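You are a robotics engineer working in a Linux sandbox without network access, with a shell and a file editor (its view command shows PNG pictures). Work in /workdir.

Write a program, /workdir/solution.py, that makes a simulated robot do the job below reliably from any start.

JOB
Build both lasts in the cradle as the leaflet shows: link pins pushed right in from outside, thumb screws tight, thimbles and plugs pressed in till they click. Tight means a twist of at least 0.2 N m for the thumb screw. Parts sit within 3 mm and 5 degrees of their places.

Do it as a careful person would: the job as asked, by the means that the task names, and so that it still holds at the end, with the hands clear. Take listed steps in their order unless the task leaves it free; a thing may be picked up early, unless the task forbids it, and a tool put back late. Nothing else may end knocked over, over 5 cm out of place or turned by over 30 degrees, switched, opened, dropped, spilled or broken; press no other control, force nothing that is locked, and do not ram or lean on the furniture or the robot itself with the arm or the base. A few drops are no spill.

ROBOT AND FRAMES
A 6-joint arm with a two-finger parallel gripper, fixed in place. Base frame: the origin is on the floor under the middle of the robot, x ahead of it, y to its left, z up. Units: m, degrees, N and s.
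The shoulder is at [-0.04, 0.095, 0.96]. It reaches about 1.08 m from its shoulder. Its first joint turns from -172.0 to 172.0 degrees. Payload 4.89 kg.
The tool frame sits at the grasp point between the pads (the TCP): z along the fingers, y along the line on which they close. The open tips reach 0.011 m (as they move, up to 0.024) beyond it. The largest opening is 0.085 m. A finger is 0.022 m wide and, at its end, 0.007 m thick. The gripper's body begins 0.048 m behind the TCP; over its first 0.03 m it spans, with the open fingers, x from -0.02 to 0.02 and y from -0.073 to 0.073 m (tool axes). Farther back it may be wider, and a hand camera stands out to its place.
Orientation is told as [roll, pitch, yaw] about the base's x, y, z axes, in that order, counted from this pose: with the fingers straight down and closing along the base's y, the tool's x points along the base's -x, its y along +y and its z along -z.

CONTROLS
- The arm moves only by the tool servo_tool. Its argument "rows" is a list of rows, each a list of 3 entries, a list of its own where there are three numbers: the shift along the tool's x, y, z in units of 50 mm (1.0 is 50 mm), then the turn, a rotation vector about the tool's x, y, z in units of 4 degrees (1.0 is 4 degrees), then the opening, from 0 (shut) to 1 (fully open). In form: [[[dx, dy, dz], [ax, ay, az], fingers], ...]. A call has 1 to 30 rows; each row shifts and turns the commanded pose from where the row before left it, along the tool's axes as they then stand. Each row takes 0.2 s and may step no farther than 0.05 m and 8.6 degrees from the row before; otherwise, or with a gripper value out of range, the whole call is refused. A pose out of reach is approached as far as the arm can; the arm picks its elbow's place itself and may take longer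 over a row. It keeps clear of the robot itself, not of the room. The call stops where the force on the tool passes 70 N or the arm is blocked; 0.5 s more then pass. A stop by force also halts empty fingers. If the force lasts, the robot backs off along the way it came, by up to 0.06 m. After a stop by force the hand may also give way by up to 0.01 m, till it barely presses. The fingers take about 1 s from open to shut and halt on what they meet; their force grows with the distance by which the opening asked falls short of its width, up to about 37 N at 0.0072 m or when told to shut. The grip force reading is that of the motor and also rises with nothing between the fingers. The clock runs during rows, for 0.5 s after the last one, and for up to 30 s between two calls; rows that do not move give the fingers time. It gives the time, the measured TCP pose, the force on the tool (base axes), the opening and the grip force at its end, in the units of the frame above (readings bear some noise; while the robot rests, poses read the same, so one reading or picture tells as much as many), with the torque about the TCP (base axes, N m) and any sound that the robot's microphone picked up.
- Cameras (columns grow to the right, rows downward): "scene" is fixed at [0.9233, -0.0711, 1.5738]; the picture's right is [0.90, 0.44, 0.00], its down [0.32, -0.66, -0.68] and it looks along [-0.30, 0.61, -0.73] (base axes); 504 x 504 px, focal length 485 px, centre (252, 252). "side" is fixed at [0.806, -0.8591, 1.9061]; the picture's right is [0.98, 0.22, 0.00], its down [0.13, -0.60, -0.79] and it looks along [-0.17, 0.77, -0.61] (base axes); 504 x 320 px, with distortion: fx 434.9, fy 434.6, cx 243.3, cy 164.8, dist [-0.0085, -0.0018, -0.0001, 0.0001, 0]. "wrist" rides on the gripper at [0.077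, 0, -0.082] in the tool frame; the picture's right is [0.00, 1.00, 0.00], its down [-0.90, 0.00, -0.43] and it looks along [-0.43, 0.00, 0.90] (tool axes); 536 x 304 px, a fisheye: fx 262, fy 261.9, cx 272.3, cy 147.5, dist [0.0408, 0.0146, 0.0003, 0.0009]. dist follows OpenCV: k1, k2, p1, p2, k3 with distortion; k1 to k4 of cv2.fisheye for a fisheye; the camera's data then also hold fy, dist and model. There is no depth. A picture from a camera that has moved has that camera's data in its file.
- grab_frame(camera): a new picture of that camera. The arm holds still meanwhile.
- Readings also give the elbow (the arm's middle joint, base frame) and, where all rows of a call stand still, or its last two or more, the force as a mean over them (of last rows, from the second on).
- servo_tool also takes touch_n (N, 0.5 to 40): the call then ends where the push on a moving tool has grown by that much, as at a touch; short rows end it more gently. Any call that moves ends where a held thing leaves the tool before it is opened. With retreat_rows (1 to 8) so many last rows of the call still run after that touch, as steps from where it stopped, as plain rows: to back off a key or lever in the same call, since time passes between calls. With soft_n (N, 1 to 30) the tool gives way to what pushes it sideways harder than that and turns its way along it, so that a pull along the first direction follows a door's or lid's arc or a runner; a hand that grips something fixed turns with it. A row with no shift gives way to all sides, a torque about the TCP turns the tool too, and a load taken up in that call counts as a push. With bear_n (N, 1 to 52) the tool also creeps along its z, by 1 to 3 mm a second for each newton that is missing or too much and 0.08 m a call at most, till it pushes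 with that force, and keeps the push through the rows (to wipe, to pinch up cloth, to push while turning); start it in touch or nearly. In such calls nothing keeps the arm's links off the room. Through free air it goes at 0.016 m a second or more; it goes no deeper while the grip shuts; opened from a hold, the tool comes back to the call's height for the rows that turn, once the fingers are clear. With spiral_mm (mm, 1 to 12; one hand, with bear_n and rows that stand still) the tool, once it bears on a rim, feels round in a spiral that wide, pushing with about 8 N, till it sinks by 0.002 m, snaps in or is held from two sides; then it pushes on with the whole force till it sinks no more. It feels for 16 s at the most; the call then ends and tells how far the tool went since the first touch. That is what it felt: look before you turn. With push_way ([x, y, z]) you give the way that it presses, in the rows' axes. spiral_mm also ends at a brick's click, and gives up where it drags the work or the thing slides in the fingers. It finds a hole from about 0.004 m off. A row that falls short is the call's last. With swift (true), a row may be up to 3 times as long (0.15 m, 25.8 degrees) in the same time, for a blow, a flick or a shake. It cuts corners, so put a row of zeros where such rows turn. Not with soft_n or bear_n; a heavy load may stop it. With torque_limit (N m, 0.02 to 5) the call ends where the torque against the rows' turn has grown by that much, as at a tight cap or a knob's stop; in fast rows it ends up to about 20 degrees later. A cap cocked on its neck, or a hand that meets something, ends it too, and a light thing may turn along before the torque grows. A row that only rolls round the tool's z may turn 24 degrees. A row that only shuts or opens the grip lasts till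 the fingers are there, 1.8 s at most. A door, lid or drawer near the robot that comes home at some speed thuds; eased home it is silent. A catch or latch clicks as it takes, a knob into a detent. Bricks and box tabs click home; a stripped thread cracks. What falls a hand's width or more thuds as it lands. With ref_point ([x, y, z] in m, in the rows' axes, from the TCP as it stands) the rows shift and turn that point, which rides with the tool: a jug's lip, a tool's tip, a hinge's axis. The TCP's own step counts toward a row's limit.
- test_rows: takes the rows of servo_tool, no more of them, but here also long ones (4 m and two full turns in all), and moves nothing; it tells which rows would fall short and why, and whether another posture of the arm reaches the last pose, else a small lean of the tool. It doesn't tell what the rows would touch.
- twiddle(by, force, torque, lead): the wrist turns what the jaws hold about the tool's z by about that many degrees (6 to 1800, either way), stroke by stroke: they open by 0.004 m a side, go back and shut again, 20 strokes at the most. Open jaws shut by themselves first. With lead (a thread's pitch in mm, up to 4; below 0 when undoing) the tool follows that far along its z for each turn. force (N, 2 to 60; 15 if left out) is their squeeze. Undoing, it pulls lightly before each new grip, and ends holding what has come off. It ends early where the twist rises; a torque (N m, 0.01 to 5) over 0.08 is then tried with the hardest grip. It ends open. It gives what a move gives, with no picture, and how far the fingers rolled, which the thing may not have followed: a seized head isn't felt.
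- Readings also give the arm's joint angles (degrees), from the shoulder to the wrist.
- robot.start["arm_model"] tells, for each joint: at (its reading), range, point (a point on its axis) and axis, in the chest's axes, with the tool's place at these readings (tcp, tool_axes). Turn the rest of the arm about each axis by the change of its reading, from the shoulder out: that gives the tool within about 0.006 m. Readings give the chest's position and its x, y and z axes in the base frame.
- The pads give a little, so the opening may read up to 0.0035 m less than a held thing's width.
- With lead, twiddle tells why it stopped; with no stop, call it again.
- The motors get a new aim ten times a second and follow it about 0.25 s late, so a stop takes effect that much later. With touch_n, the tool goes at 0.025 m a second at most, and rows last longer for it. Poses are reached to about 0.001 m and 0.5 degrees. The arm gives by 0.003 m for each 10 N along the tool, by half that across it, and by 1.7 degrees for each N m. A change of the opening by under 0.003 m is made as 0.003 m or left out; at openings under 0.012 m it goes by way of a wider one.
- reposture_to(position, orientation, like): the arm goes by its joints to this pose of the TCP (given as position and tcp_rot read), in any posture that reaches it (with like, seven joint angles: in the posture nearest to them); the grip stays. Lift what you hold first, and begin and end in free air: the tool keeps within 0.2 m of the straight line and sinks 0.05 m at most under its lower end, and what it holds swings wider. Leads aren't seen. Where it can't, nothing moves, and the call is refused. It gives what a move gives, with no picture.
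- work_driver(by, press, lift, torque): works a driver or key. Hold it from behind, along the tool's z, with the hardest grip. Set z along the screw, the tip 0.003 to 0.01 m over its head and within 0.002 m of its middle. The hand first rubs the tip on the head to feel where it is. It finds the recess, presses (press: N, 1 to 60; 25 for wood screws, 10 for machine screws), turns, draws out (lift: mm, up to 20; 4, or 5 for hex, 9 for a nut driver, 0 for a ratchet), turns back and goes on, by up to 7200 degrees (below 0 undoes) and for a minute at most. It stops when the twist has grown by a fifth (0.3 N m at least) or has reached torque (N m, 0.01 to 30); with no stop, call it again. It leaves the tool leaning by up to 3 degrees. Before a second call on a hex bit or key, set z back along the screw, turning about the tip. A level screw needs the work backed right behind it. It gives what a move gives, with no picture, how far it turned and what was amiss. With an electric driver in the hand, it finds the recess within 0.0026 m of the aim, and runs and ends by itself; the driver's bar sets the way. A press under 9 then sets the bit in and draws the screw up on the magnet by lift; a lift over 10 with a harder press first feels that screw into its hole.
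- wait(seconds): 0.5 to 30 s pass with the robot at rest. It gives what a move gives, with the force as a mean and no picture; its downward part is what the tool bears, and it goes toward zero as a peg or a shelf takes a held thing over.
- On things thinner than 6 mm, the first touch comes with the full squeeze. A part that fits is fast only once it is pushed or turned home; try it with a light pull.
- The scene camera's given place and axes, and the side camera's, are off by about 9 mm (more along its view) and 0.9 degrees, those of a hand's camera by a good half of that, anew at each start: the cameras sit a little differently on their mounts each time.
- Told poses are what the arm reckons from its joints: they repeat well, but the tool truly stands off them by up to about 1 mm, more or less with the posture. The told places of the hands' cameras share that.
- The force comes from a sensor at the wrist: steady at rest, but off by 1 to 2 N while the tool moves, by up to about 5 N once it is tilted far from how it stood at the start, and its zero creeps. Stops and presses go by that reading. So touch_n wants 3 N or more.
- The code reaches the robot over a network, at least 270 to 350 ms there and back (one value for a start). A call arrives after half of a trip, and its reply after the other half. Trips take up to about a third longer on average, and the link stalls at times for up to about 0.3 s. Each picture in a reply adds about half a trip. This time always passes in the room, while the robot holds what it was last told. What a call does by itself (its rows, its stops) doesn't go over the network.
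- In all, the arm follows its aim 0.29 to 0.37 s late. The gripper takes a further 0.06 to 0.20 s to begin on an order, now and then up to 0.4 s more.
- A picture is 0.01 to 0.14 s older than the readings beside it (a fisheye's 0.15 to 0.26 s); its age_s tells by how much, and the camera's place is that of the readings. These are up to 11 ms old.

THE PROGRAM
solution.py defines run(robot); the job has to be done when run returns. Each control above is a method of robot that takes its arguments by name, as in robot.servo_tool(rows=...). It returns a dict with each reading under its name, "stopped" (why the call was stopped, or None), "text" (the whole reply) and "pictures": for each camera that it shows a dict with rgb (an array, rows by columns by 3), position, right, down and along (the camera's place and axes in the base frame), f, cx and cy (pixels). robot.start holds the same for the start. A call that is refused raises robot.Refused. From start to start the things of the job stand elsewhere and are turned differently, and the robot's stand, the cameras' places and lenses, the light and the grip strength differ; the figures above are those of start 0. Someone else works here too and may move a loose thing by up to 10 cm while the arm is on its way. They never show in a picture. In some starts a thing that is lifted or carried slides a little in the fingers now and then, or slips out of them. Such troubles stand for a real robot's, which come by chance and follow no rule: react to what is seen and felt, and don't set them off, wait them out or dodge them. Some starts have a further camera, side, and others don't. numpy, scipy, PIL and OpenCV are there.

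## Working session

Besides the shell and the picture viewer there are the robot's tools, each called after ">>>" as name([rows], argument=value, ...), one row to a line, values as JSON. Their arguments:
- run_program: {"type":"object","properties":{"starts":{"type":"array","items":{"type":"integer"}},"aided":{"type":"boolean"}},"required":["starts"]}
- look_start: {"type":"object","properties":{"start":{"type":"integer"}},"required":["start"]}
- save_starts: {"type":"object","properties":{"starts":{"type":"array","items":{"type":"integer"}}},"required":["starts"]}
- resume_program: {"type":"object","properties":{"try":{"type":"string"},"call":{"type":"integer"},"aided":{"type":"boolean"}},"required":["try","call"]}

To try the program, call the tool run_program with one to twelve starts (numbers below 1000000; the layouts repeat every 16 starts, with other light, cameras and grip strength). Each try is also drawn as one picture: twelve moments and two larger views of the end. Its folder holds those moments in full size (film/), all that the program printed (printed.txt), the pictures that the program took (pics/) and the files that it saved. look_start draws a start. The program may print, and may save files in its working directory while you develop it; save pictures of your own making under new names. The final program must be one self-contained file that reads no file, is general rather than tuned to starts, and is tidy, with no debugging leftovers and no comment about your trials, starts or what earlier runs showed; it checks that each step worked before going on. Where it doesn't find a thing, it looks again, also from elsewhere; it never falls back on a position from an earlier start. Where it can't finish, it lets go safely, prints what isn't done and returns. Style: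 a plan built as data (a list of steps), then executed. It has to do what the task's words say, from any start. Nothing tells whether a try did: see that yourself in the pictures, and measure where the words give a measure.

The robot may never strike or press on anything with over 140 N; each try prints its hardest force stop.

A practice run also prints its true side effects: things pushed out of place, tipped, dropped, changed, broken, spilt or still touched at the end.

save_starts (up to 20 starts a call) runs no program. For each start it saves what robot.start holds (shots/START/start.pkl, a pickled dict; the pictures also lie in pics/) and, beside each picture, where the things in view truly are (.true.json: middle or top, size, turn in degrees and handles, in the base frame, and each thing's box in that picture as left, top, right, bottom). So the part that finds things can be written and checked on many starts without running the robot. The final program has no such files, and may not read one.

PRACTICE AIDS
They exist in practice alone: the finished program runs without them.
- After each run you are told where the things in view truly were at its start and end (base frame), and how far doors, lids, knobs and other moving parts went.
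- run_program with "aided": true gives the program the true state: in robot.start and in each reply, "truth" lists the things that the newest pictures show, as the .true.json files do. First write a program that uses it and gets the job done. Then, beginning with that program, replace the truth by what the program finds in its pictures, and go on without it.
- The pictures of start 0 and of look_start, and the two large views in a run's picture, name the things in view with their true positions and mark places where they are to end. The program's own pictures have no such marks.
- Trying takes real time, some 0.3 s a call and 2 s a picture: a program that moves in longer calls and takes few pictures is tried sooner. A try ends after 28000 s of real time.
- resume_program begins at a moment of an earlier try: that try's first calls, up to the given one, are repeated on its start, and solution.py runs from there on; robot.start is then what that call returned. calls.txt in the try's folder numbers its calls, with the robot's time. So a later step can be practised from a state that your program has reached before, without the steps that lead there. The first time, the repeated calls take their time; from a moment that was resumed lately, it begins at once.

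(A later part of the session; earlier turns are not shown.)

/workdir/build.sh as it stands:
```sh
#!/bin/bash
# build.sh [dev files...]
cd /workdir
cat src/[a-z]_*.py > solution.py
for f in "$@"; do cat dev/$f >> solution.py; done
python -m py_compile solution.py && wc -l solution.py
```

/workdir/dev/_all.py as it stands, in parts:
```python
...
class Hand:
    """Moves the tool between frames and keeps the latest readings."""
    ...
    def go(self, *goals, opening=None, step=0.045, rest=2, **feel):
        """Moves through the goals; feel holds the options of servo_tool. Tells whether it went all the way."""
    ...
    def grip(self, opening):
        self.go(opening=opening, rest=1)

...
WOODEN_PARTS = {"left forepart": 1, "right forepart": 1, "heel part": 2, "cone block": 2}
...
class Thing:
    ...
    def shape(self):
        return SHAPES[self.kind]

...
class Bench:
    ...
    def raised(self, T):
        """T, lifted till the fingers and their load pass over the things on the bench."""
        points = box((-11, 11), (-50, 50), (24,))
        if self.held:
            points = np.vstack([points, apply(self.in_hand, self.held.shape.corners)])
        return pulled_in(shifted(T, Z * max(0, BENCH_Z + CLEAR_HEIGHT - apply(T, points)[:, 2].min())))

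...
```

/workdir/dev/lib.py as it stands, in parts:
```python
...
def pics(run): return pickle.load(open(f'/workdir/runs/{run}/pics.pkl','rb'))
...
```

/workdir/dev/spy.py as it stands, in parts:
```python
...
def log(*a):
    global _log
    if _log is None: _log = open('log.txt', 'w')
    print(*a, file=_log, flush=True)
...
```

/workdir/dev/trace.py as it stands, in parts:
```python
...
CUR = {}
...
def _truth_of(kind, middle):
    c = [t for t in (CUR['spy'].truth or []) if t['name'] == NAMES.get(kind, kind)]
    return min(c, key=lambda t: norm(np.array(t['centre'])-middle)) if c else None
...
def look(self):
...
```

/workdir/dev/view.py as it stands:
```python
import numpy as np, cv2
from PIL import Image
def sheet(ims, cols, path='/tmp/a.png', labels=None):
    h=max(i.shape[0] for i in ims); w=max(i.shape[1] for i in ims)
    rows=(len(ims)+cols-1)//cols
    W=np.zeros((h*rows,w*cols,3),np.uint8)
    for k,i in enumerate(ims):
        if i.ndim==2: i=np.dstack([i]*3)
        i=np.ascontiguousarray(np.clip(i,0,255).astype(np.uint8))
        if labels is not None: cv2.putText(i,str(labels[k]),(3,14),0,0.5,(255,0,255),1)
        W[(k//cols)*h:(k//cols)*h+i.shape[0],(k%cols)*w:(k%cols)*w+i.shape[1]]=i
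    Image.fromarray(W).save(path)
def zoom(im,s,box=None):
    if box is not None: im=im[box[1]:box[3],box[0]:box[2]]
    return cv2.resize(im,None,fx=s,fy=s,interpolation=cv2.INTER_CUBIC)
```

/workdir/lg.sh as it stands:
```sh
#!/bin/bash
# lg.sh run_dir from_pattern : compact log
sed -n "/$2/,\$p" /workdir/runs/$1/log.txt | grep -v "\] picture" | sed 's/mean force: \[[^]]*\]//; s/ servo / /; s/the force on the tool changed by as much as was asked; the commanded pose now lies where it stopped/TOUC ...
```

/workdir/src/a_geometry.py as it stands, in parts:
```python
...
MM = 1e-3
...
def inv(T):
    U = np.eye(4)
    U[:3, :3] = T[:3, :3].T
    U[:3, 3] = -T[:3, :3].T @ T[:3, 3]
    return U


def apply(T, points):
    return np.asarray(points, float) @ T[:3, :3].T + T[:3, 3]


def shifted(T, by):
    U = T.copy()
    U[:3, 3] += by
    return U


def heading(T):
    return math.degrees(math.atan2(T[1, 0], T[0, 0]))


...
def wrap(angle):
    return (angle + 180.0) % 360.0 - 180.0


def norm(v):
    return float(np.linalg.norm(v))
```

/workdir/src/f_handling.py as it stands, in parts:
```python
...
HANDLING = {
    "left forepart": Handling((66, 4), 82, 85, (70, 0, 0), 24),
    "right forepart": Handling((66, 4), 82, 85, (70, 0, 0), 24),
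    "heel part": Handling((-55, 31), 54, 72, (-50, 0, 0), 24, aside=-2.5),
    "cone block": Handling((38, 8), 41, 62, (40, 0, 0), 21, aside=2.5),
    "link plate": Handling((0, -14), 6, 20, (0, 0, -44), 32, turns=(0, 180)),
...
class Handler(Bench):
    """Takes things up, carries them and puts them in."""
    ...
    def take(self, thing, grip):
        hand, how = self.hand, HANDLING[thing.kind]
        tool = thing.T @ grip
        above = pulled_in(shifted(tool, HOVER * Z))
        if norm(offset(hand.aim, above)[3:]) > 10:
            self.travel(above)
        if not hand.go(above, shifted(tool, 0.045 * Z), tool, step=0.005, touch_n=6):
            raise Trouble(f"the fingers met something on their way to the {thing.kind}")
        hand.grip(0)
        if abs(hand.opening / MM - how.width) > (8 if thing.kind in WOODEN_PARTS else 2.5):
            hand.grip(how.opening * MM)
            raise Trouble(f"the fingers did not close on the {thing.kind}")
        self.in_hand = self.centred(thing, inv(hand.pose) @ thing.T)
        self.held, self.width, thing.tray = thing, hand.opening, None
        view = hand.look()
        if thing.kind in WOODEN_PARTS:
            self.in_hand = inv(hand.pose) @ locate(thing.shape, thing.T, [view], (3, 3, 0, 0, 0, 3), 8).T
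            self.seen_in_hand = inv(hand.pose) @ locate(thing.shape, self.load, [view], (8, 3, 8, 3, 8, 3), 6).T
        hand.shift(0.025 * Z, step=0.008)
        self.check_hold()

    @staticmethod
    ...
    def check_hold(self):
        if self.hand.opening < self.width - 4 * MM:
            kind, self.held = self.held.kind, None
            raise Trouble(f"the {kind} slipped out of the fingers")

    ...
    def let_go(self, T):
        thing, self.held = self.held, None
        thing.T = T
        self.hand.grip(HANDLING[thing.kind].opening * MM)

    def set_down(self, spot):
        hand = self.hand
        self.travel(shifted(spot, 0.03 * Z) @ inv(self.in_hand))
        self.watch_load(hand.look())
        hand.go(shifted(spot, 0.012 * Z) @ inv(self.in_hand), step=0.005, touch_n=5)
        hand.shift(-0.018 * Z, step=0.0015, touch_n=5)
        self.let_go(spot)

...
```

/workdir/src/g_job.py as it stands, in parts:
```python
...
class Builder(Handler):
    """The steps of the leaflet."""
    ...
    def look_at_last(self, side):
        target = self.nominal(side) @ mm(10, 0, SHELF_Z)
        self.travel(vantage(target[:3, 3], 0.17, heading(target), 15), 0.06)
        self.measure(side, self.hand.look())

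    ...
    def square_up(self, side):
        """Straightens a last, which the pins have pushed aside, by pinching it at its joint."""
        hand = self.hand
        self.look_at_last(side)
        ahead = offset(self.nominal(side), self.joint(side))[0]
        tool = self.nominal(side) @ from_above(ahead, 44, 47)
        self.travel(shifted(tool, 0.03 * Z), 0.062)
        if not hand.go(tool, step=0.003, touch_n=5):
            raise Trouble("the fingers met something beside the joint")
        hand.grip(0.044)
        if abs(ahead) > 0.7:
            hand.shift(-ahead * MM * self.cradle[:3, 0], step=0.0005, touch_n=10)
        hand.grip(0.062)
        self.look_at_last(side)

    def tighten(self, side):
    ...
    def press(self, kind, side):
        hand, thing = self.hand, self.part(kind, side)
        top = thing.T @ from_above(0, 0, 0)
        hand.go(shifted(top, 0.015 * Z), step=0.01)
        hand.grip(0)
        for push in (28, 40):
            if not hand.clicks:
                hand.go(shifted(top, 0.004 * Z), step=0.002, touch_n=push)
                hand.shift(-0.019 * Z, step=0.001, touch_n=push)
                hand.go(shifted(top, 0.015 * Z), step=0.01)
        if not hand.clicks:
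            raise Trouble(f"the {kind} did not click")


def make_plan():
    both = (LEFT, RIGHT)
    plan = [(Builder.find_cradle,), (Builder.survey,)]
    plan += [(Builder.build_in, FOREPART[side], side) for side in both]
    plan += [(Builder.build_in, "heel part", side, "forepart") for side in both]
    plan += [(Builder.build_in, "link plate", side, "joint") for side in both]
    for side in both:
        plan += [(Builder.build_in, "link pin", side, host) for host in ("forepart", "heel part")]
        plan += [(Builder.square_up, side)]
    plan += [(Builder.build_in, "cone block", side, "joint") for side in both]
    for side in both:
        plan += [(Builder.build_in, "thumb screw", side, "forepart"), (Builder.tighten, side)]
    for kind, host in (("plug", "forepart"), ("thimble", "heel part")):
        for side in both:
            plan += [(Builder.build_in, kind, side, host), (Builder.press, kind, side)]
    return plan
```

```bash
cd /workdir && ./lg.sh 017_start12 "STEP 14" 170 | head -48; ./lg.sh 017_start12 "STEP 8" 170 | head -60; cat dev/lib.py dev/sh.py; ls runs/017_start12
```

```text
== STEP 14 [168] build_in ('cone block',1,'joint')
 [169] 446s 18 p=[299.7,845.9,869.7] r=[-0.3,0.2,41.5] F=[0.2,-0.7,-0.7] o=62.0 g=0.1 
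 fit inspect cone block v=[0.6 0. 0. 0. 0. 0. ] s=0.97 n=115 e=0.29 at [ 41.9 363.2 -3.7] err [-0.4 1.1 -0.4] -0.7
 [171] 452s 24 {'touch_n': 6} p=[299.9,846.8,770.0] r=[-0.3,0.2,41.5] F=[0.0,-0.6,-0.9] o=62.0 g=0.1 
 [172] 455s 1 p=[300.0,846.8,770.1] r=[-0.3,0.1,41.5] F=[-0.1,-0.5,-0.9] o=41.3 g=25.2 
 HELD cone block [173] truth-belief in tool [-1.1 -0.4 -0.4] tilt 0
 fit take cone block v=[-0.2 -0.3 0. 0. 0. -0.5] s=0.88 n=139 e=0.44 at [ 41.8 363.4 -4.2] err [-1.2 0.1 -0.4] -0.2
 fit take cone block v=[ 0. 0.1 -0.1 -0.2 -0.2 0.1] s=0.85 n=135 e=0.42 at [ 41.8 363.2 -4.1] err [-1.2 0.2 -0.6] -0.0
 [174] 458s 6 p=[299.9,846.5,795.1] r=[-0.3,0.2,41.5] F=[0.4,-0.8,-2.4] o=41.3 g=25.0 
 [175] 462s 18 p=[438.3,558.8,880.5] r=[-0.6,0.3,45.9] F=[0.5,-0.4,-1.7] o=41.3 g=25.3 
 HELD cone block [176] truth-belief in tool [-0.2 -0.4 -0.1] tilt 0
 fit watch_load cone block v=[-0.3 0.2 1. -0.1 0.7 -0. ] s=0.81 n=132 e=0.42 at [-64.9 59. 0.3] err [-0.6 0.7 0.8] -0.7
 [177] 466s 9 {'touch_n': 5} p=[438.2,558.7,850.1] r=[-0.6,0.3,45.9] F=[0.0,-0.5,-1.0] o=39.6 g=21.8 
 [178] 467s 3 p=[436.7,556.3,849.3] r=[-0.6,0.2,45.8] F=[0.9,0.4,-2.0] o=39.6 g=21.8 
 [179] 469s 3 p=[436.1,557.3,849.2] r=[-0.6,0.3,45.9] F=[1.5,0.0,-2.1] o=39.6 g=22.2 
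 lined [ 0.1 0.5 0.1 -0.3 0.2 -0. ]
 [180] 470s 18 {'touch_n': 5} p=[436.3,557.3,846.9] r=[-0.6,0.3,45.9] F=[0.3,-0.8,-2.2] o=39.6 g=22.2 row 5: TOUCH2
 [181] 472s 3 p=[436.4,557.3,849.7] r=[-0.6,0.3,45.9] F=[0.4,-0.4,-2.2] o=39.6 g=21.8 
 [182] 474s 3 p=[435.6,557.5,849.3] r=[-0.4,-0.1,45.9] F=[0.0,-0.7,-2.5] o=39.6 g=22.1 
 lined [ 0.1 0.1 0.2 -0.1 -0.2 -0. ]
 [183] 475s 18 {'touch_n': 5} p=[435.5,557.5,847.5] r=[-0.4,-0.1,45.9] F=[0.6,-0.4,-1.2] o=39.6 g=22.4 row 4: TOUCH2
 [184] 477s 3 p=[435.7,557.5,849.1] r=[-0.4,-0.1,45.9] F=[0.4,-0.4,-2.0] o=39.6 g=22.5 
 [185] 478s 3 p=[437.3,555.7,848.9] r=[0.0,0.0,45.9] F=[-0.1,-0.6,-1.8] o=39.6 g=22.1 
 lined [-0.1 -0.2 -0.2 0.3 -0.1 -0. ]
 [186] 482s 18 {'touch_n': 5} p=[437.6,556.0,831.5] r=[0.1,0.1,45.9] F=[0.6,-0.2,0.2] o=39.6 g=21.3 row 15: TOUCH2
 [187] 484s 3 p=[437.3,555.9,834.3] r=[0.0,0.1,45.9] F=[0.4,-1.1,-2.0] o=39.6 g=21.5 
 [188] 485s 3 p=[436.6,557.3,834.6] r=[-0.6,0.4,45.9] F=[0.5,-0.8,-2.1] o=39.6 g=21.8 
 [189] 487s 3 p=[436.6,557.3,834.6] r=[-0.6,0.3,45.9] F=[0.5,-0.7,-2.1] o=39.6 g=21.8 
 lined [-0.6 0.1 0.1 -0.3 0.2 -0. ]
 [190] 488s 8 {'touch_n': 5} p=[437.5,557.7,832.0] r=[-0.6,0.3,45.9] F=[-0.5,-0.7,-0.8] o=39.6 g=22.2 row 4: TOUCH2
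 [191] 490s 4 p=[437.4,557.6,834.9] r=[-0.6,0.3,45.9] F=[0.4,-0.9,-1.8] o=39.6 g=22.1 
 [192] 492s 3 p=[436.0,556.1,834.6] r=[-0.4,-0.1,46.4] F=[0.8,0.1,-1.8] o=39.6 g=21.4 
 lined [ 0.4 -0.2 -0.4 -0.1 -0.2 0.5]
 [193] 494s 9 {'touch_n': 5} p=[436.0,556.1,831.7] r=[-0.2,0.1,46.4] F=[1.1,0.5,-0.8] o=39.6 g=22.3 row 7: TOUCH2
 [194] 496s 4 p=[435.9,556.3,834.5] r=[-0.2,0.1,46.4] F=[0.2,-0.4,-2.3] o=39.6 g=22.2 
 [195] 497s 3 p=[436.3,557.9,834.3] r=[-0.2,0.1,45.9] F=[0.5,-0.5,-2.0] o=39.6 g=22.1 
 lined [-0.2 -0. -0.4 0.1 0. -0. ]
 [196] 500s 9 {'touch_n': 5} p=[436.5,558.0,831.6] r=[-0.2,0.1,45.9] F=[0.5,-0.3,-0.7] o=39.6 g=22.1 row 6: TOUCH2
 [197] 501s 4 p=[436.4,557.6,834.9] r=[-0.2,0.1,45.9] F=[0.6,-0.4,-2.2] o=39.6 g=21.9 
 [198] 503s 3 p=[435.8,556.2,834.3] r=[-0.2,0.1,45.9] F=[0.5,0.4,-1.8] o=39.6 g=22.0 
 [199] 504s 3 p=[436.8,554.9,834.3] r=[-0.1,0.0,45.8] F=[0.9,1.9,-3.1] o=39.6 g=22.4 
 lined [ 0. -0.4 -0.3 0.2 -0.1 -0.1]
 [200] 506s 8 {'touch_n': 5} p=[437.0,555.0,831.9] r=[-0.2,0.0,45.9] F=[0.5,-0.3,-1.0] o=39.6 g=22.0 row 5: TOUCH2
 [201] 508s 3 p=[436.8,554.7,833.9] r=[-0.2,-0.1,45.8] F=[1.4,2.2,-2.8] o=39.6 g=22.0 
 [202] 509s 3 p=[435.3,556.1,835.2] r=[-0.3,0.0,46.0] F=[3.3,1.1,-2.0] o=39.6 g=21.5 
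 [203] 511s 3 p=[435.3,556.2,835.2] r=[-0.3,0.0,46.0] F=[3.3,1.4,-2.2] o=39.6 g=22.1 
 lined [-0.1 -0.6 0.3 0. -0.1 0.1]
 [204] 513s 9 {'touch_n': 5} p=[434.7,556.8,831.6] r=[-0.2,0.1,45.9] F=[0.1,-1.1,0.5] o=39.6 g=21.5 row 6: TOUCH2
== STEP 8 [103] build_in ('link pin',1,'forepart')
 [104] 270s 21 p=[93.9,741.7,890.1] r=[0.1,0.0,47.6] F=[0.5,-0.3,0.3] o=24.0 g=0.1 
 fit inspect tray v=[-0.4 0.6 0. 0. 0. 0.3] s=0.92 n=93 e=0.24 at [-70.2 389. 3. ] 
 [106] 276s 24 {'touch_n': 6} p=[93.1,741.4,790.2] r=[0.1,0.0,48.1] F=[-0.2,-1.2,0.3] o=24.0 g=0.0 
 [107] 277s 1 p=[93.1,741.5,790.3] r=[0.1,0.0,48.1] F=[-0.7,-1.1,0.1] o=13.2 g=25.8 
 HELD link pin [108] truth-belief in tool [ 0. -0.6 -0.1] tilt 90
 [109] 280s 6 p=[93.2,741.5,814.9] r=[0.1,0.0,48.1] F=[0.5,-0.3,-1.3] o=13.2 g=25.3 
 [110] 286s 23 p=[379.2,641.7,799.3] r=[0.2,-0.1,-44.9] F=[0.0,-0.1,-1.2] o=13.2 g=26.0 
 HELD link pin [111] truth-belief in tool [-0. -0. -0.1] tilt 90
 [112] 288s 3 p=[383.2,638.0,799.3] r=[0.2,-0.1,-44.9] F=[0.3,-0.2,-0.6] o=13.2 g=25.5 
 lined [-0.1 0.4 -0.1 0.2 -0.1 0.2]
 [113] 295s 30 {'touch_n': 5} p=[415.2,606.2,799.7] r=[0.2,-0.1,-44.9] F=[0.6,0.1,1.6] o=13.2 g=25.5 
 [114] 297s 9 {'touch_n': 5} p=[419.9,601.1,799.9] r=[0.2,0.0,-44.9] F=[-0.5,0.5,-0.4] o=13.2 g=25.4 row 8: TOUCH2
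 letgo link pin [-0.1 0.1 0.4 0.2 0. 0.2]
 [115] 298s 1 p=[419.9,601.1,799.9] r=[0.2,-0.1,-44.9] F=[0.4,-0.5,-0.7] o=24.0 g=0.0 
== STEP 9 [115] build_in ('link pin',1,'heel part')
 [116] 304s 22 p=[127.3,710.1,890.4] r=[0.2,0.0,47.9] F=[0.1,-0.7,-0.4] o=24.0 g=0.0 
 fit inspect tray v=[ 0.1 -0.4 0. 0. 0. -0.1] s=0.96 n=104 e=0.20 at [-70.1 388.6 2.8] 
 [118] 310s 25 {'touch_n': 6} p=[127.7,710.4,790.3] r=[0.2,0.0,47.9] F=[0.6,-0.2,-0.1] o=24.0 g=0.1 
 [119] 312s 1 p=[127.7,710.5,790.4] r=[0.2,0.0,47.9] F=[0.3,0.3,0.0] o=13.2 g=26.2 
 HELD link pin [120] truth-belief in tool [ 0.4 -0.1 -0.1] tilt 90
 [121] 315s 6 p=[127.6,710.2,814.7] r=[0.2,0.0,47.9] F=[-0.3,-0.4,-1.9] o=13.2 g=25.6 
 [122] 320s 23 p=[355.2,616.2,799.3] r=[0.2,0.3,-44.5] F=[-0.3,-0.8,-0.6] o=13.2 g=25.7 
 HELD link pin [123] truth-belief in tool [ 0.2 0.1 -0.4] tilt 90
 [124] 322s 3 p=[359.2,612.1,799.2] r=[0.2,0.3,-44.5] F=[-0.2,-1.0,-1.1] o=13.2 g=25.6 
 [125] 324s 3 p=[358.8,611.4,800.0] r=[0.2,0.3,-44.5] F=[-0.1,-0.3,-0.9] o=13.2 g=25.8 
 lined [-0.1 -0. 0.1 0.2 0.3 0.2]
 [126] 331s 30 {'touch_n': 5} p=[390.4,579.7,800.1] r=[0.2,0.3,-44.5] F=[0.1,-0.7,-0.8] o=13.2 g=25.4 
 [127] 333s 9 {'touch_n': 5} p=[395.9,574.5,800.2] r=[0.2,0.4,-44.5] F=[-1.4,1.0,-1.0] o=13.2 g=25.5 row 8: TOUCH2
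 letgo link pin [ 0.2 -0.4 0.6 0.2 0.4 0.2]
 [128] 335s 1 p=[395.9,574.5,800.2] r=[0.2,0.3,-44.5] F=[-0.5,-0.2,-0.7] o=24.0 g=0.0 
== STEP 10 [128] square_up (1,)
 [129] 340s 22 p=[460.4,580.8,867.0] r=[0.1,15.0,45.3] F=[0.3,-0.6,-0.3] o=60.0 g=0.0 
 fit measure left forepart v=[ 0.2 -0.9 0. 0. 0. 0.7] s=0.84 n=195 e=0.43 at [-27.4 58.9 0.5] err [-0.4 0.4 0.5] 0.5
 fit measure heel part v=[-0.2 -0.8 0. 0. 0. -1. ] s=0.84 n=133 e=0.55 at [-27.6 58.8 -0.6] err [0.5 0.4 0.6] -0.6
 [131] 344s 9 p=[438.0,557.6,843.9] r=[0.1,0.2,45.2] F=[0.5,-0.2,-0.2] o=63.3 g=0.0 
 [132] 347s 13 {'touch_n': 5} p=[438.1,557.5,813.8] r=[0.1,0.2,45.2] F=[0.9,-0.7,0.4] o=63.3 g=0.0 
 [133] 349s 1 p=[438.2,557.4,813.9] r=[0.1,0.2,45.3] F=[0.3,-0.6,0.6] o=47.2 g=7.3 
 [134] 351s 1 p=[438.2,557.4,813.9] r=[0.1,0.2,45.3] F=[0.5,-0.8,0.1] o=62.0 g=0.0 
 [135] 354s 9 p=[460.6,581.3,866.8] r=[0.1,15.1,45.3] F=[0.0,-0.3,-0.4] o=59.2 g=0.0 
 fit measure left forepart v=[-0.1 -0.1 0. 0. 0. -0.2] s=0.84 n=196 e=0.39 at [-27.5 59. 0.3] err [-0.5 0.3 0.5] 0.4
 fit measure heel part v=[ 0. -0.1 0. 0. 0. -0. ] s=0.83 n=131 e=0.49 at [-27.6 58.6 -0.7] err [0.6 0.3 0.6] -0.7
== STEP 11 [136] build_in ('link pin',-1,'forepart')
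 [137] 359s 20 p=[679.8,119.5,889.6] r=[0.1,0.0,55.0] F=[-0.3,-0.5,-0.4] o=24.0 g=0.0 
 fit inspect tray v=[-0.3 0. 0. 0. 0. 0. ] s=0.96 n=103 e=0.20 at [ -99.4 -410.6 10. ] 
 [139] 366s 24 {'touch_n': 6} p=[679.5,120.0,789.5] r=[0.1,0.0,55.0] F=[0.6,-0.7,-0.3] o=24.0 g=0.1 
 [140] 367s 1 p=[679.5,120.0,789.5] r=[0.1,0.0,55.0] F=[0.5,-0.6,1.0] o=13.2 g=25.8 
 HELD link pin [141] truth-belief in tool [ 0.2 -0.8 -0.1] tilt 90
 [142] 370s 6 p=[680.1,119.6,814.6] r=[0.1,0.0,55.0] F=[0.0,-0.5,-1.6] o=13.2 g=25.7 
 [143] 375s 21 p=[604.7,415.2,798.3] r=[-0.1,-0.1,134.8] F=[0.8,-0.4,-1.1] o=13.2 g=25.4 
 HELD link pin [144] truth-belief in tool [ 0.6 0.1 -0.3] tilt 90
 [145] 377s 3 p=[601.0,419.7,798.2] r=[-0.1,-0.1,134.8] F=[0.7,-0.4,-0.8] o=13.2 g=25.9 
 lined [ 0.2 -0.3 -0.4 -0.1 -0.1 -0.1]
 [146] 384s 30 {'touch_n': 5} p=[569.5,451.2,798.8] r=[-0.1,-0.1,134.8] F=[0.7,-1.0,-0.7] o=13.2 g=25.6 
 [147] 387s 9 {'touch_n': 5} p=[564.5,456.3,799.3] r=[-0.1,0.3,134.7] F=[0.6,-1.7,-0.7] o=13.2 g=25.8 row 8: TOUCH2
 letgo link pin [-0.3 -0.2 0.6 -0.1 0.3 -0.2]
 [148] 388s 1 p=[564.5,456.2,799.2] r=[-0.1,0.2,134.7] F=[0.0,-0.3,-0.6] o=24.0 g=0.1 
== STEP 12 [148] build_in ('link pin',-1,'heel part')
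 [149] 394s 20 p=[641.7,145.3,889.6] r=[0.0,-0.1,54.8] F=[0.4,-0.5,-0.9] o=24.0 g=0.1 
 fit inspect tray v=[0.1 0.4 0. 0. 0. 0.2] s=0.92 n=93 e=0.25 at [ -99.4 -410.2 10.2] 
import glob as _g
exec(compile(''.join(open(f).read() for f in sorted(_g.glob('/workdir/src/[a-z]_*.py'))),'/workdir/dev/_all.py','exec'))
open('/workdir/dev/_all.py','w').write(''.join(open(f).read() for f in sorted(_g.glob('/workdir/src/[a-z]_*.py'))))
import pickle, time, glob
from view import *
np.set_printoptions(precision=2,suppress=True,linewidth=200)
def draw(view,items,k=3,box=None,gain=1.0):
    im=np.ascontiguousarray(np.clip(zoom(view.rgb*gain,k),0,255).astype(np.uint8))
    for shape,T in items:
        eye=apply(inv(T),view.T[:3,3])
        for c,col in ((shape.outline(eye),(255,0,0)),(shape.rims(eye),(255,255,0))):
            if len(c[0]):
                uv=view.project(apply(T,c[0]))
                for p,ok in zip(uv,view.shows(uv)): cv2.circle(im,tuple(np.round((p+.5)*k-.5).astype(int)),1,col if ok else (0,0,255),-1)
    return im if box is None else im[int(box[1]*k):int(box[3]*k),int(box[0]*k):int(box[2]*k)]
def mkview(d, white=(1,1,1), mount=np.eye(4), margin=1.5):
    r=d['tcp_rot']; T=frame(d['tcp'],r[2],r[1],r[0])@FINGERS_DOWN; v=View({**d,'position':apply(T,CAMERA_AT)},white,mount); v.tool=T
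    if margin is None: return v
    v=v.without(apply(v.tool,box(*r)) for r in finger_boxes(d['opening'],margin))
    return v
def pose_of(kind,T): return np.r_[apply(T,SHAPES[kind].middle)*1000,heading(T)]
def pics(run): return pickle.load(open(f'/workdir/runs/{run}/pics.pkl','rb'))
def state(run,n=None):
    fs=sorted(glob.glob(f'/workdir/runs/{run}/state_*.pkl'),key=lambda f:int(f.split('_')[-1][:-4]))
    return pickle.load(open(fs[-1] if n is None else f'/workdir/runs/{run}/state_{n}.pkl','rb'))
exec(open('/workdir/dev/lib.py').read())
import sys
# sh.py run idx... [-z k] [-b x0 y0 x1 y1] [-c cols]
a=sys.argv[1:]; k=1; box_=None; cols=3
if '-z' in a: i=a.index('-z'); k=float(a[i+1]); del a[i:i+2]
if '-c' in a: i=a.index('-c'); cols=int(a[i+1]); del a[i:i+2]
if '-b' in a: i=a.index('-b'); box_=list(map(int,a[i+1:i+5])); del a[i:i+5]
P=pics(a[0]); byn={d['n']:d for d in P}
D=[P[int(x)] if int(x)<0 else byn[int(x)] for x in a[1:]]
sheet([zoom(d['rgb'],k,box_) for d in D],cols,labels=[d['n'] for d in D])
calls.txt
film
film.png
log.txt
pics
pics.pkl
printed.txt
solution.py
state_0.pkl
state_103.pkl
state_115.pkl
state_128.pkl
state_136.pkl
state_14.pkl
state_148.pkl
state_160.pkl
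state_168.pkl
state_24.pkl
state_39.pkl
state_52.pkl
state_66.pkl
state_80.pkl
state_92.pkl
```

View /workdir/runs/017_start12/film.png

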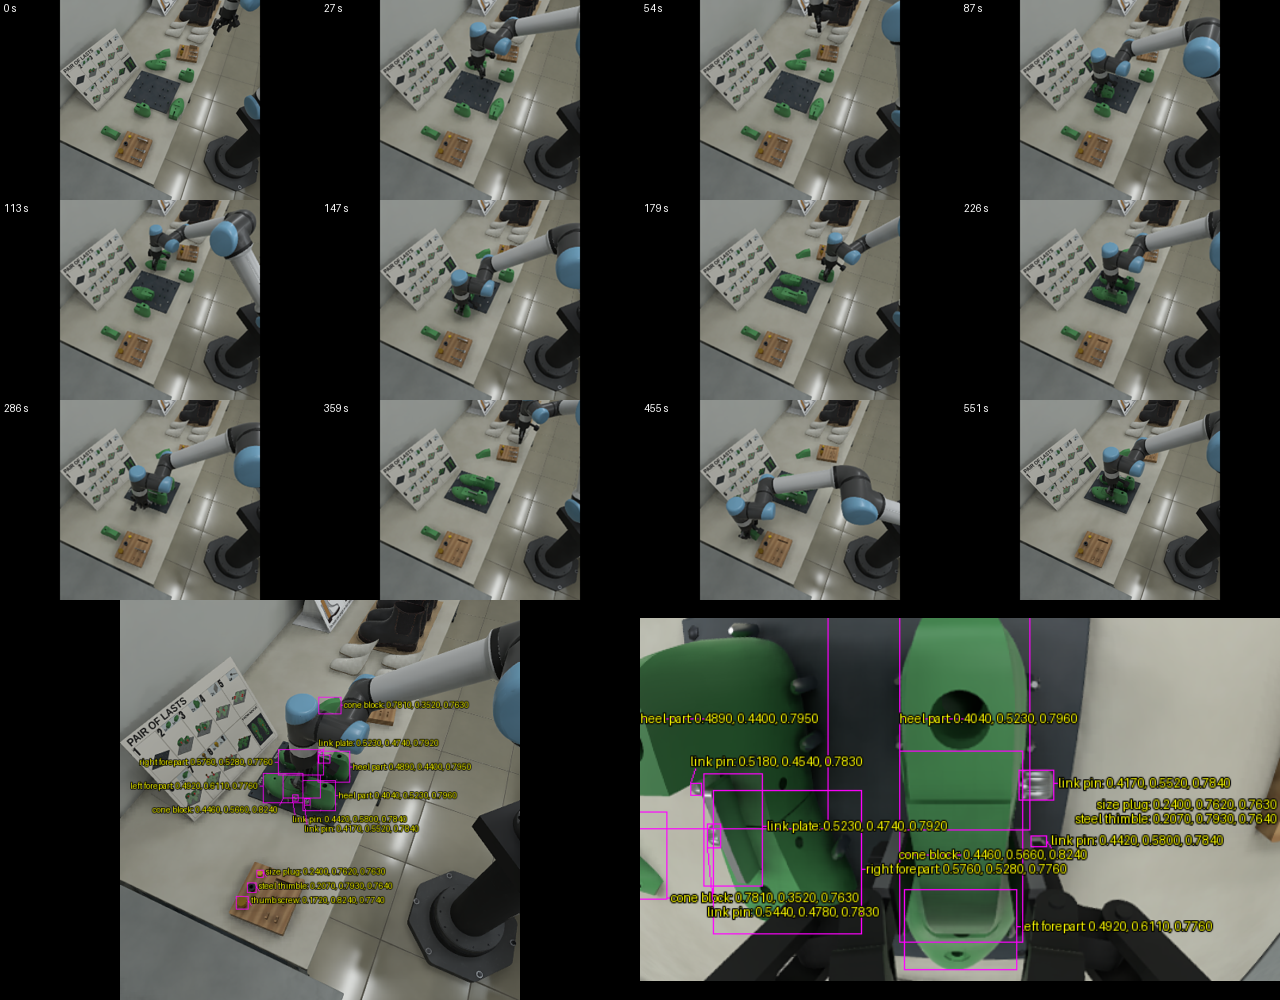

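```bash
cd /workdir && ./lg.sh 017_start12 "STEP 14" 170 | grep "^ \[" | tail -3; ls runs/017_start12/film runs/017_start12/pics | head -40; cat runs/017_start12/printed.txt | tail -30; tail -3 runs/017_start12/calls.txt; cd dev; python -c "
exec(open('lib.py').read())
P=pics('017_start12')
for d in P[-3:]:
    print(d['n'],d['tcp'],d['tcp_rot'],[t for t in d['truth'] if t['name']=='cone block'])
"
```

```text
 [224] 547s 3 p=[435.4,555.6,835.2] r=[-0.4,-0.2,46.0] F=[3.9,3.8,-2.1] o=39.6 g=22.3 
 [225] 549s 9 {'touch_n': 5} p=[435.3,555.7,832.6] r=[-0.4,-0.3,46.2] F=[2.7,1.2,-2.3] o=39.6 g=21.7 row 6: TOUCH2
 [226] 550s 3 p=[435.3,555.2,834.8] r=[-0.5,-0.4,46.1] F=[4.0,3.7,-4.0] o=39.6 g=21.9 
runs/017_start12/film:
00_0s.png
01_27s.png
02_54s.png
03_87s.png
04_113s.png
05_147s.png
06_179s.png
07_226s.png
08_286s.png
09_359s.png
10_455s.png
11_551s.png

runs/017_start12/pics:
000_scene.json
000_scene.png
000_side.json
000_side.png
000_wrist.json
000_wrist.png
003_wrist.json
003_wrist.png
006_wrist.json
006_wrist.png
008_wrist.json
008_wrist.png
011_wrist.json
011_wrist.png
014_wrist.json
014_wrist.png
016_wrist.json
016_wrist.png
019_wrist.json
019_wrist.png
022_wrist.json
022_wrist.png
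024_wrist.json
024_wrist.png
027_wrist.json
the cone block does not go in
                                             ~~~~~~~^^^^^^^
  File "solution.py", line 1159, in build_in
    self.put_in(seat)
    ~~~~~~~~~~~^^^^^^
  File "solution.py", line 1062, in put_in
    raise Trouble(f"the {self.held.kind} does not go in")
<run_path>.Trouble: the cone block does not go in

224 546.7 s servo_tool
225 548.8 s servo_tool
226 550.4 s servo_tool
170 [0.2997, 0.8459, 0.8697] [-0.3, 0.2, 41.5] [{'name': 'cone block', 'centre': [0.313, 0.856, 0.763], 'size': [0.106, 0.059, 0.045], 'yaw': 42.0, 'tilt': 0, 'foot_top_z': [0.74, 0.785]}, {'name': 'cone block', 'centre': [0.781, 0.352, 0.763], 'size': [0.106, 0.059, 0.045], 'yaw': 83.0, 'tilt': 0, 'foot_top_z': [0.74, 0.785]}]
173 [0.3, 0.8468, 0.7701] [-0.3, 0.1, 41.5] [{'name': 'cone block', 'centre': [0.313, 0.857, 0.763], 'size': [0.106, 0.059, 0.045], 'yaw': 41.0, 'tilt': 0, 'foot_top_z': [0.74, 0.785]}, {'name': 'cone block', 'centre': [0.781, 0.352, 0.763], 'size': [0.106, 0.059, 0.045], 'yaw': 83.0, 'tilt': 0, 'foot_top_z': [0.74, 0.785]}]
176 [0.4383, 0.5588, 0.8805] [-0.6, 0.3, 45.9] [{'name': 'cone block', 'centre': [0.45, 0.569, 0.873], 'size': [0.106, 0.059, 0.045], 'yaw': 46.0, 'tilt': 0, 'foot_top_z': [0.85, 0.896]}, {'name': 'cone block', 'centre': [0.781, 0.352, 0.763], 'size': [0.106, 0.059, 0.045], 'yaw': 83.0, 'tilt': 0, 'foot_top_z': [0.74, 0.785]}]
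```

```bash
cd /workdir/dev && python sh.py 017_start11 55 51 53 -z 1.2 -c 2 && cat view.py
```

```text
import numpy as np, cv2
from PIL import Image
def sheet(ims, cols, path='/tmp/a.png', labels=None):
    h=max(i.shape[0] for i in ims); w=max(i.shape[1] for i in ims)
    rows=(len(ims)+cols-1)//cols
    W=np.zeros((h*rows,w*cols,3),np.uint8)
    for k,i in enumerate(ims):
        if i.ndim==2: i=np.dstack([i]*3)
        i=np.ascontiguousarray(np.clip(i,0,255).astype(np.uint8))
        if labels is not None: cv2.putText(i,str(labels[k]),(3,14),0,0.5,(255,0,255),1)
        W[(k//cols)*h:(k//cols)*h+i.shape[0],(k%cols)*w:(k%cols)*w+i.shape[1]]=i
    Image.fromarray(W).save(path)
def zoom(im,s,box=None):
    if box is not None: im=im[box[1]:box[3],box[0]:box[2]]
    return cv2.resize(im,None,fx=s,fy=s,interpolation=cv2.INTER_CUBIC)
```

View /tmp/a.png

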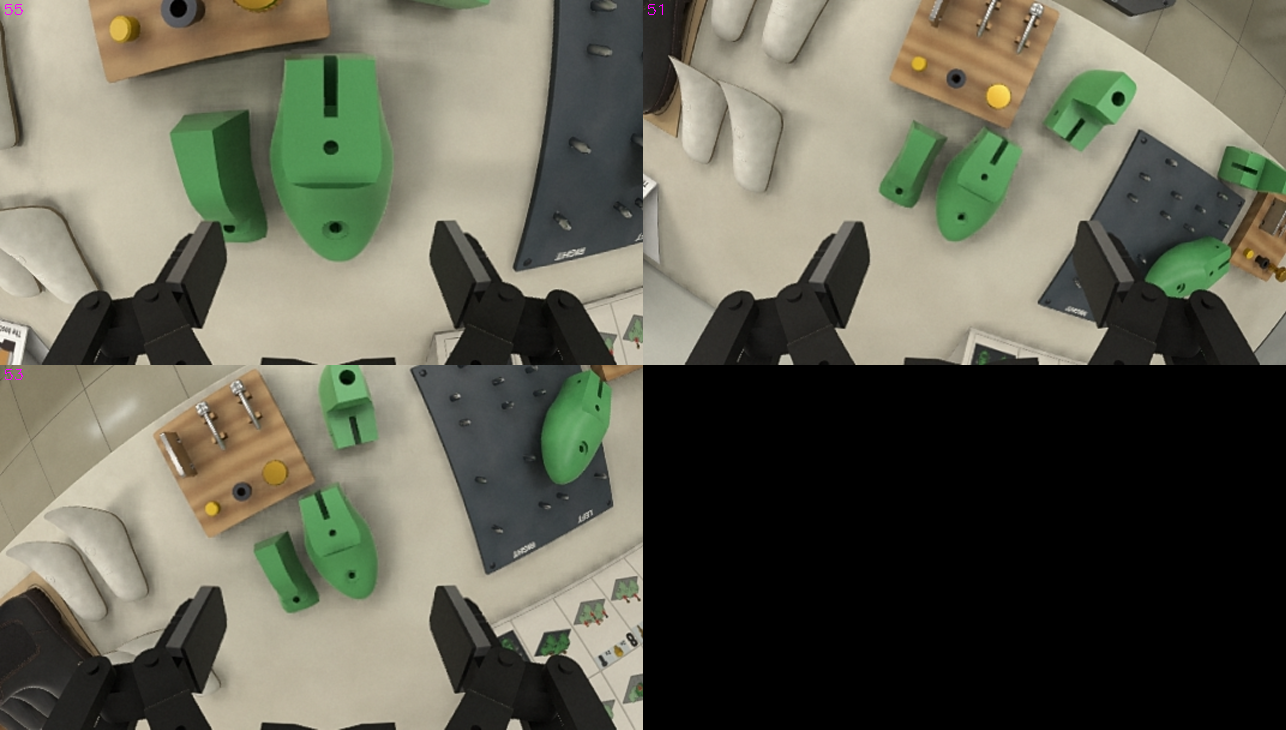

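```bash
cd /workdir && python - <<'E'
import re
p='src/f_handling.py'; s=open(p).read()
s=s.replace("""[view], (3, 3, 0, 0, 0, 3), 8).T""","""[view], (2, 2, 0, 0, 0, 0.3), 6).T""")
s=s.replace("""        self.hand.grip(HANDLING[thing.kind].opening * MM)

    def set_down""","""        self.hand.grip(HANDLING[thing.kind].opening * MM)
        self.hand.go(self.raised(self.hand.aim))

    def set_down""")
s=s.replace("""            self.check_hold()
            left = (apply(seat, tip)""","""            self.watch_load(hand.look())
            left = (apply(seat, tip)""")
open(p,'w').write(s)
p='src/g_job.py'; s=open(p).read()
s=s.replace("""    plan += [(Builder.build_in, "heel part", side, "forepart") for side in both]
""","""    for side in both:
        plan += [(Builder.build_in, "heel part", side, "forepart"), (Builder.square_up, side)]
""")
s=s.replace("""        hand.grip(0.062)
        self.look_at_last(side)""","""        hand.grip(0.062)
        hand.go(self.raised(hand.aim))
        self.look_at_last(side)""")
s=s.replace("""        hand.go(shifted(top, 0.015 * Z), step=0.01)
        hand.grip(0)
""","""        hand.go(shifted(top, 0.03 * Z), step=0.01)
        hand.grip(0)
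""")
open(p,'w').write(s)
E
cat > dev/slides.py <<'E'
# aided: follow slides by truth, and log them
_note = Hand.note
def note(self, reply):
    _note(self, reply); b = CUR.get('b')
    if b is None or not b.held or not reply.get('truth'): return
    m = apply(b.load, b.held.shape.middle); t = _truth_of(b.held.kind, m)
    if t:
        e = (t['centre']-m) @ self.pose[:3,:3]*1000
        if norm(e) > 2.2: log(f"  OFF {b.held.kind} [{CUR['spy'].n}] in tool {e.round(1)} tilt {t['tilt']} yaw {wrap(t['yaw']-heading(b.load)):.0f} z {t['foot_top_z']} o={self.opening*1000:.1f}")
Hand.note = note
_watch = Handler.watch_load
def watch_load(self, view):
    _watch(self, view)
    if self.held.kind not in WOODEN_PARTS:
        m = apply(self.load, self.held.shape.middle); t = _truth_of(self.held.kind, m)
        if t and 1.8 < norm(t['centre']-m)*1000 < 15:
            log('  CHEAT', self.held.kind); self.in_hand = inv(self.hand.pose) @ shifted(self.load, t['centre']-m)
Handler.watch_load = watch_load
E
./build.sh spy.py trace.py slides.py; nproc; free -g | head -2
```

```text
1367 solution.py
2
               total        used        free      shared  buff/cache   available
Mem:               3           0           3           0           0           3
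```

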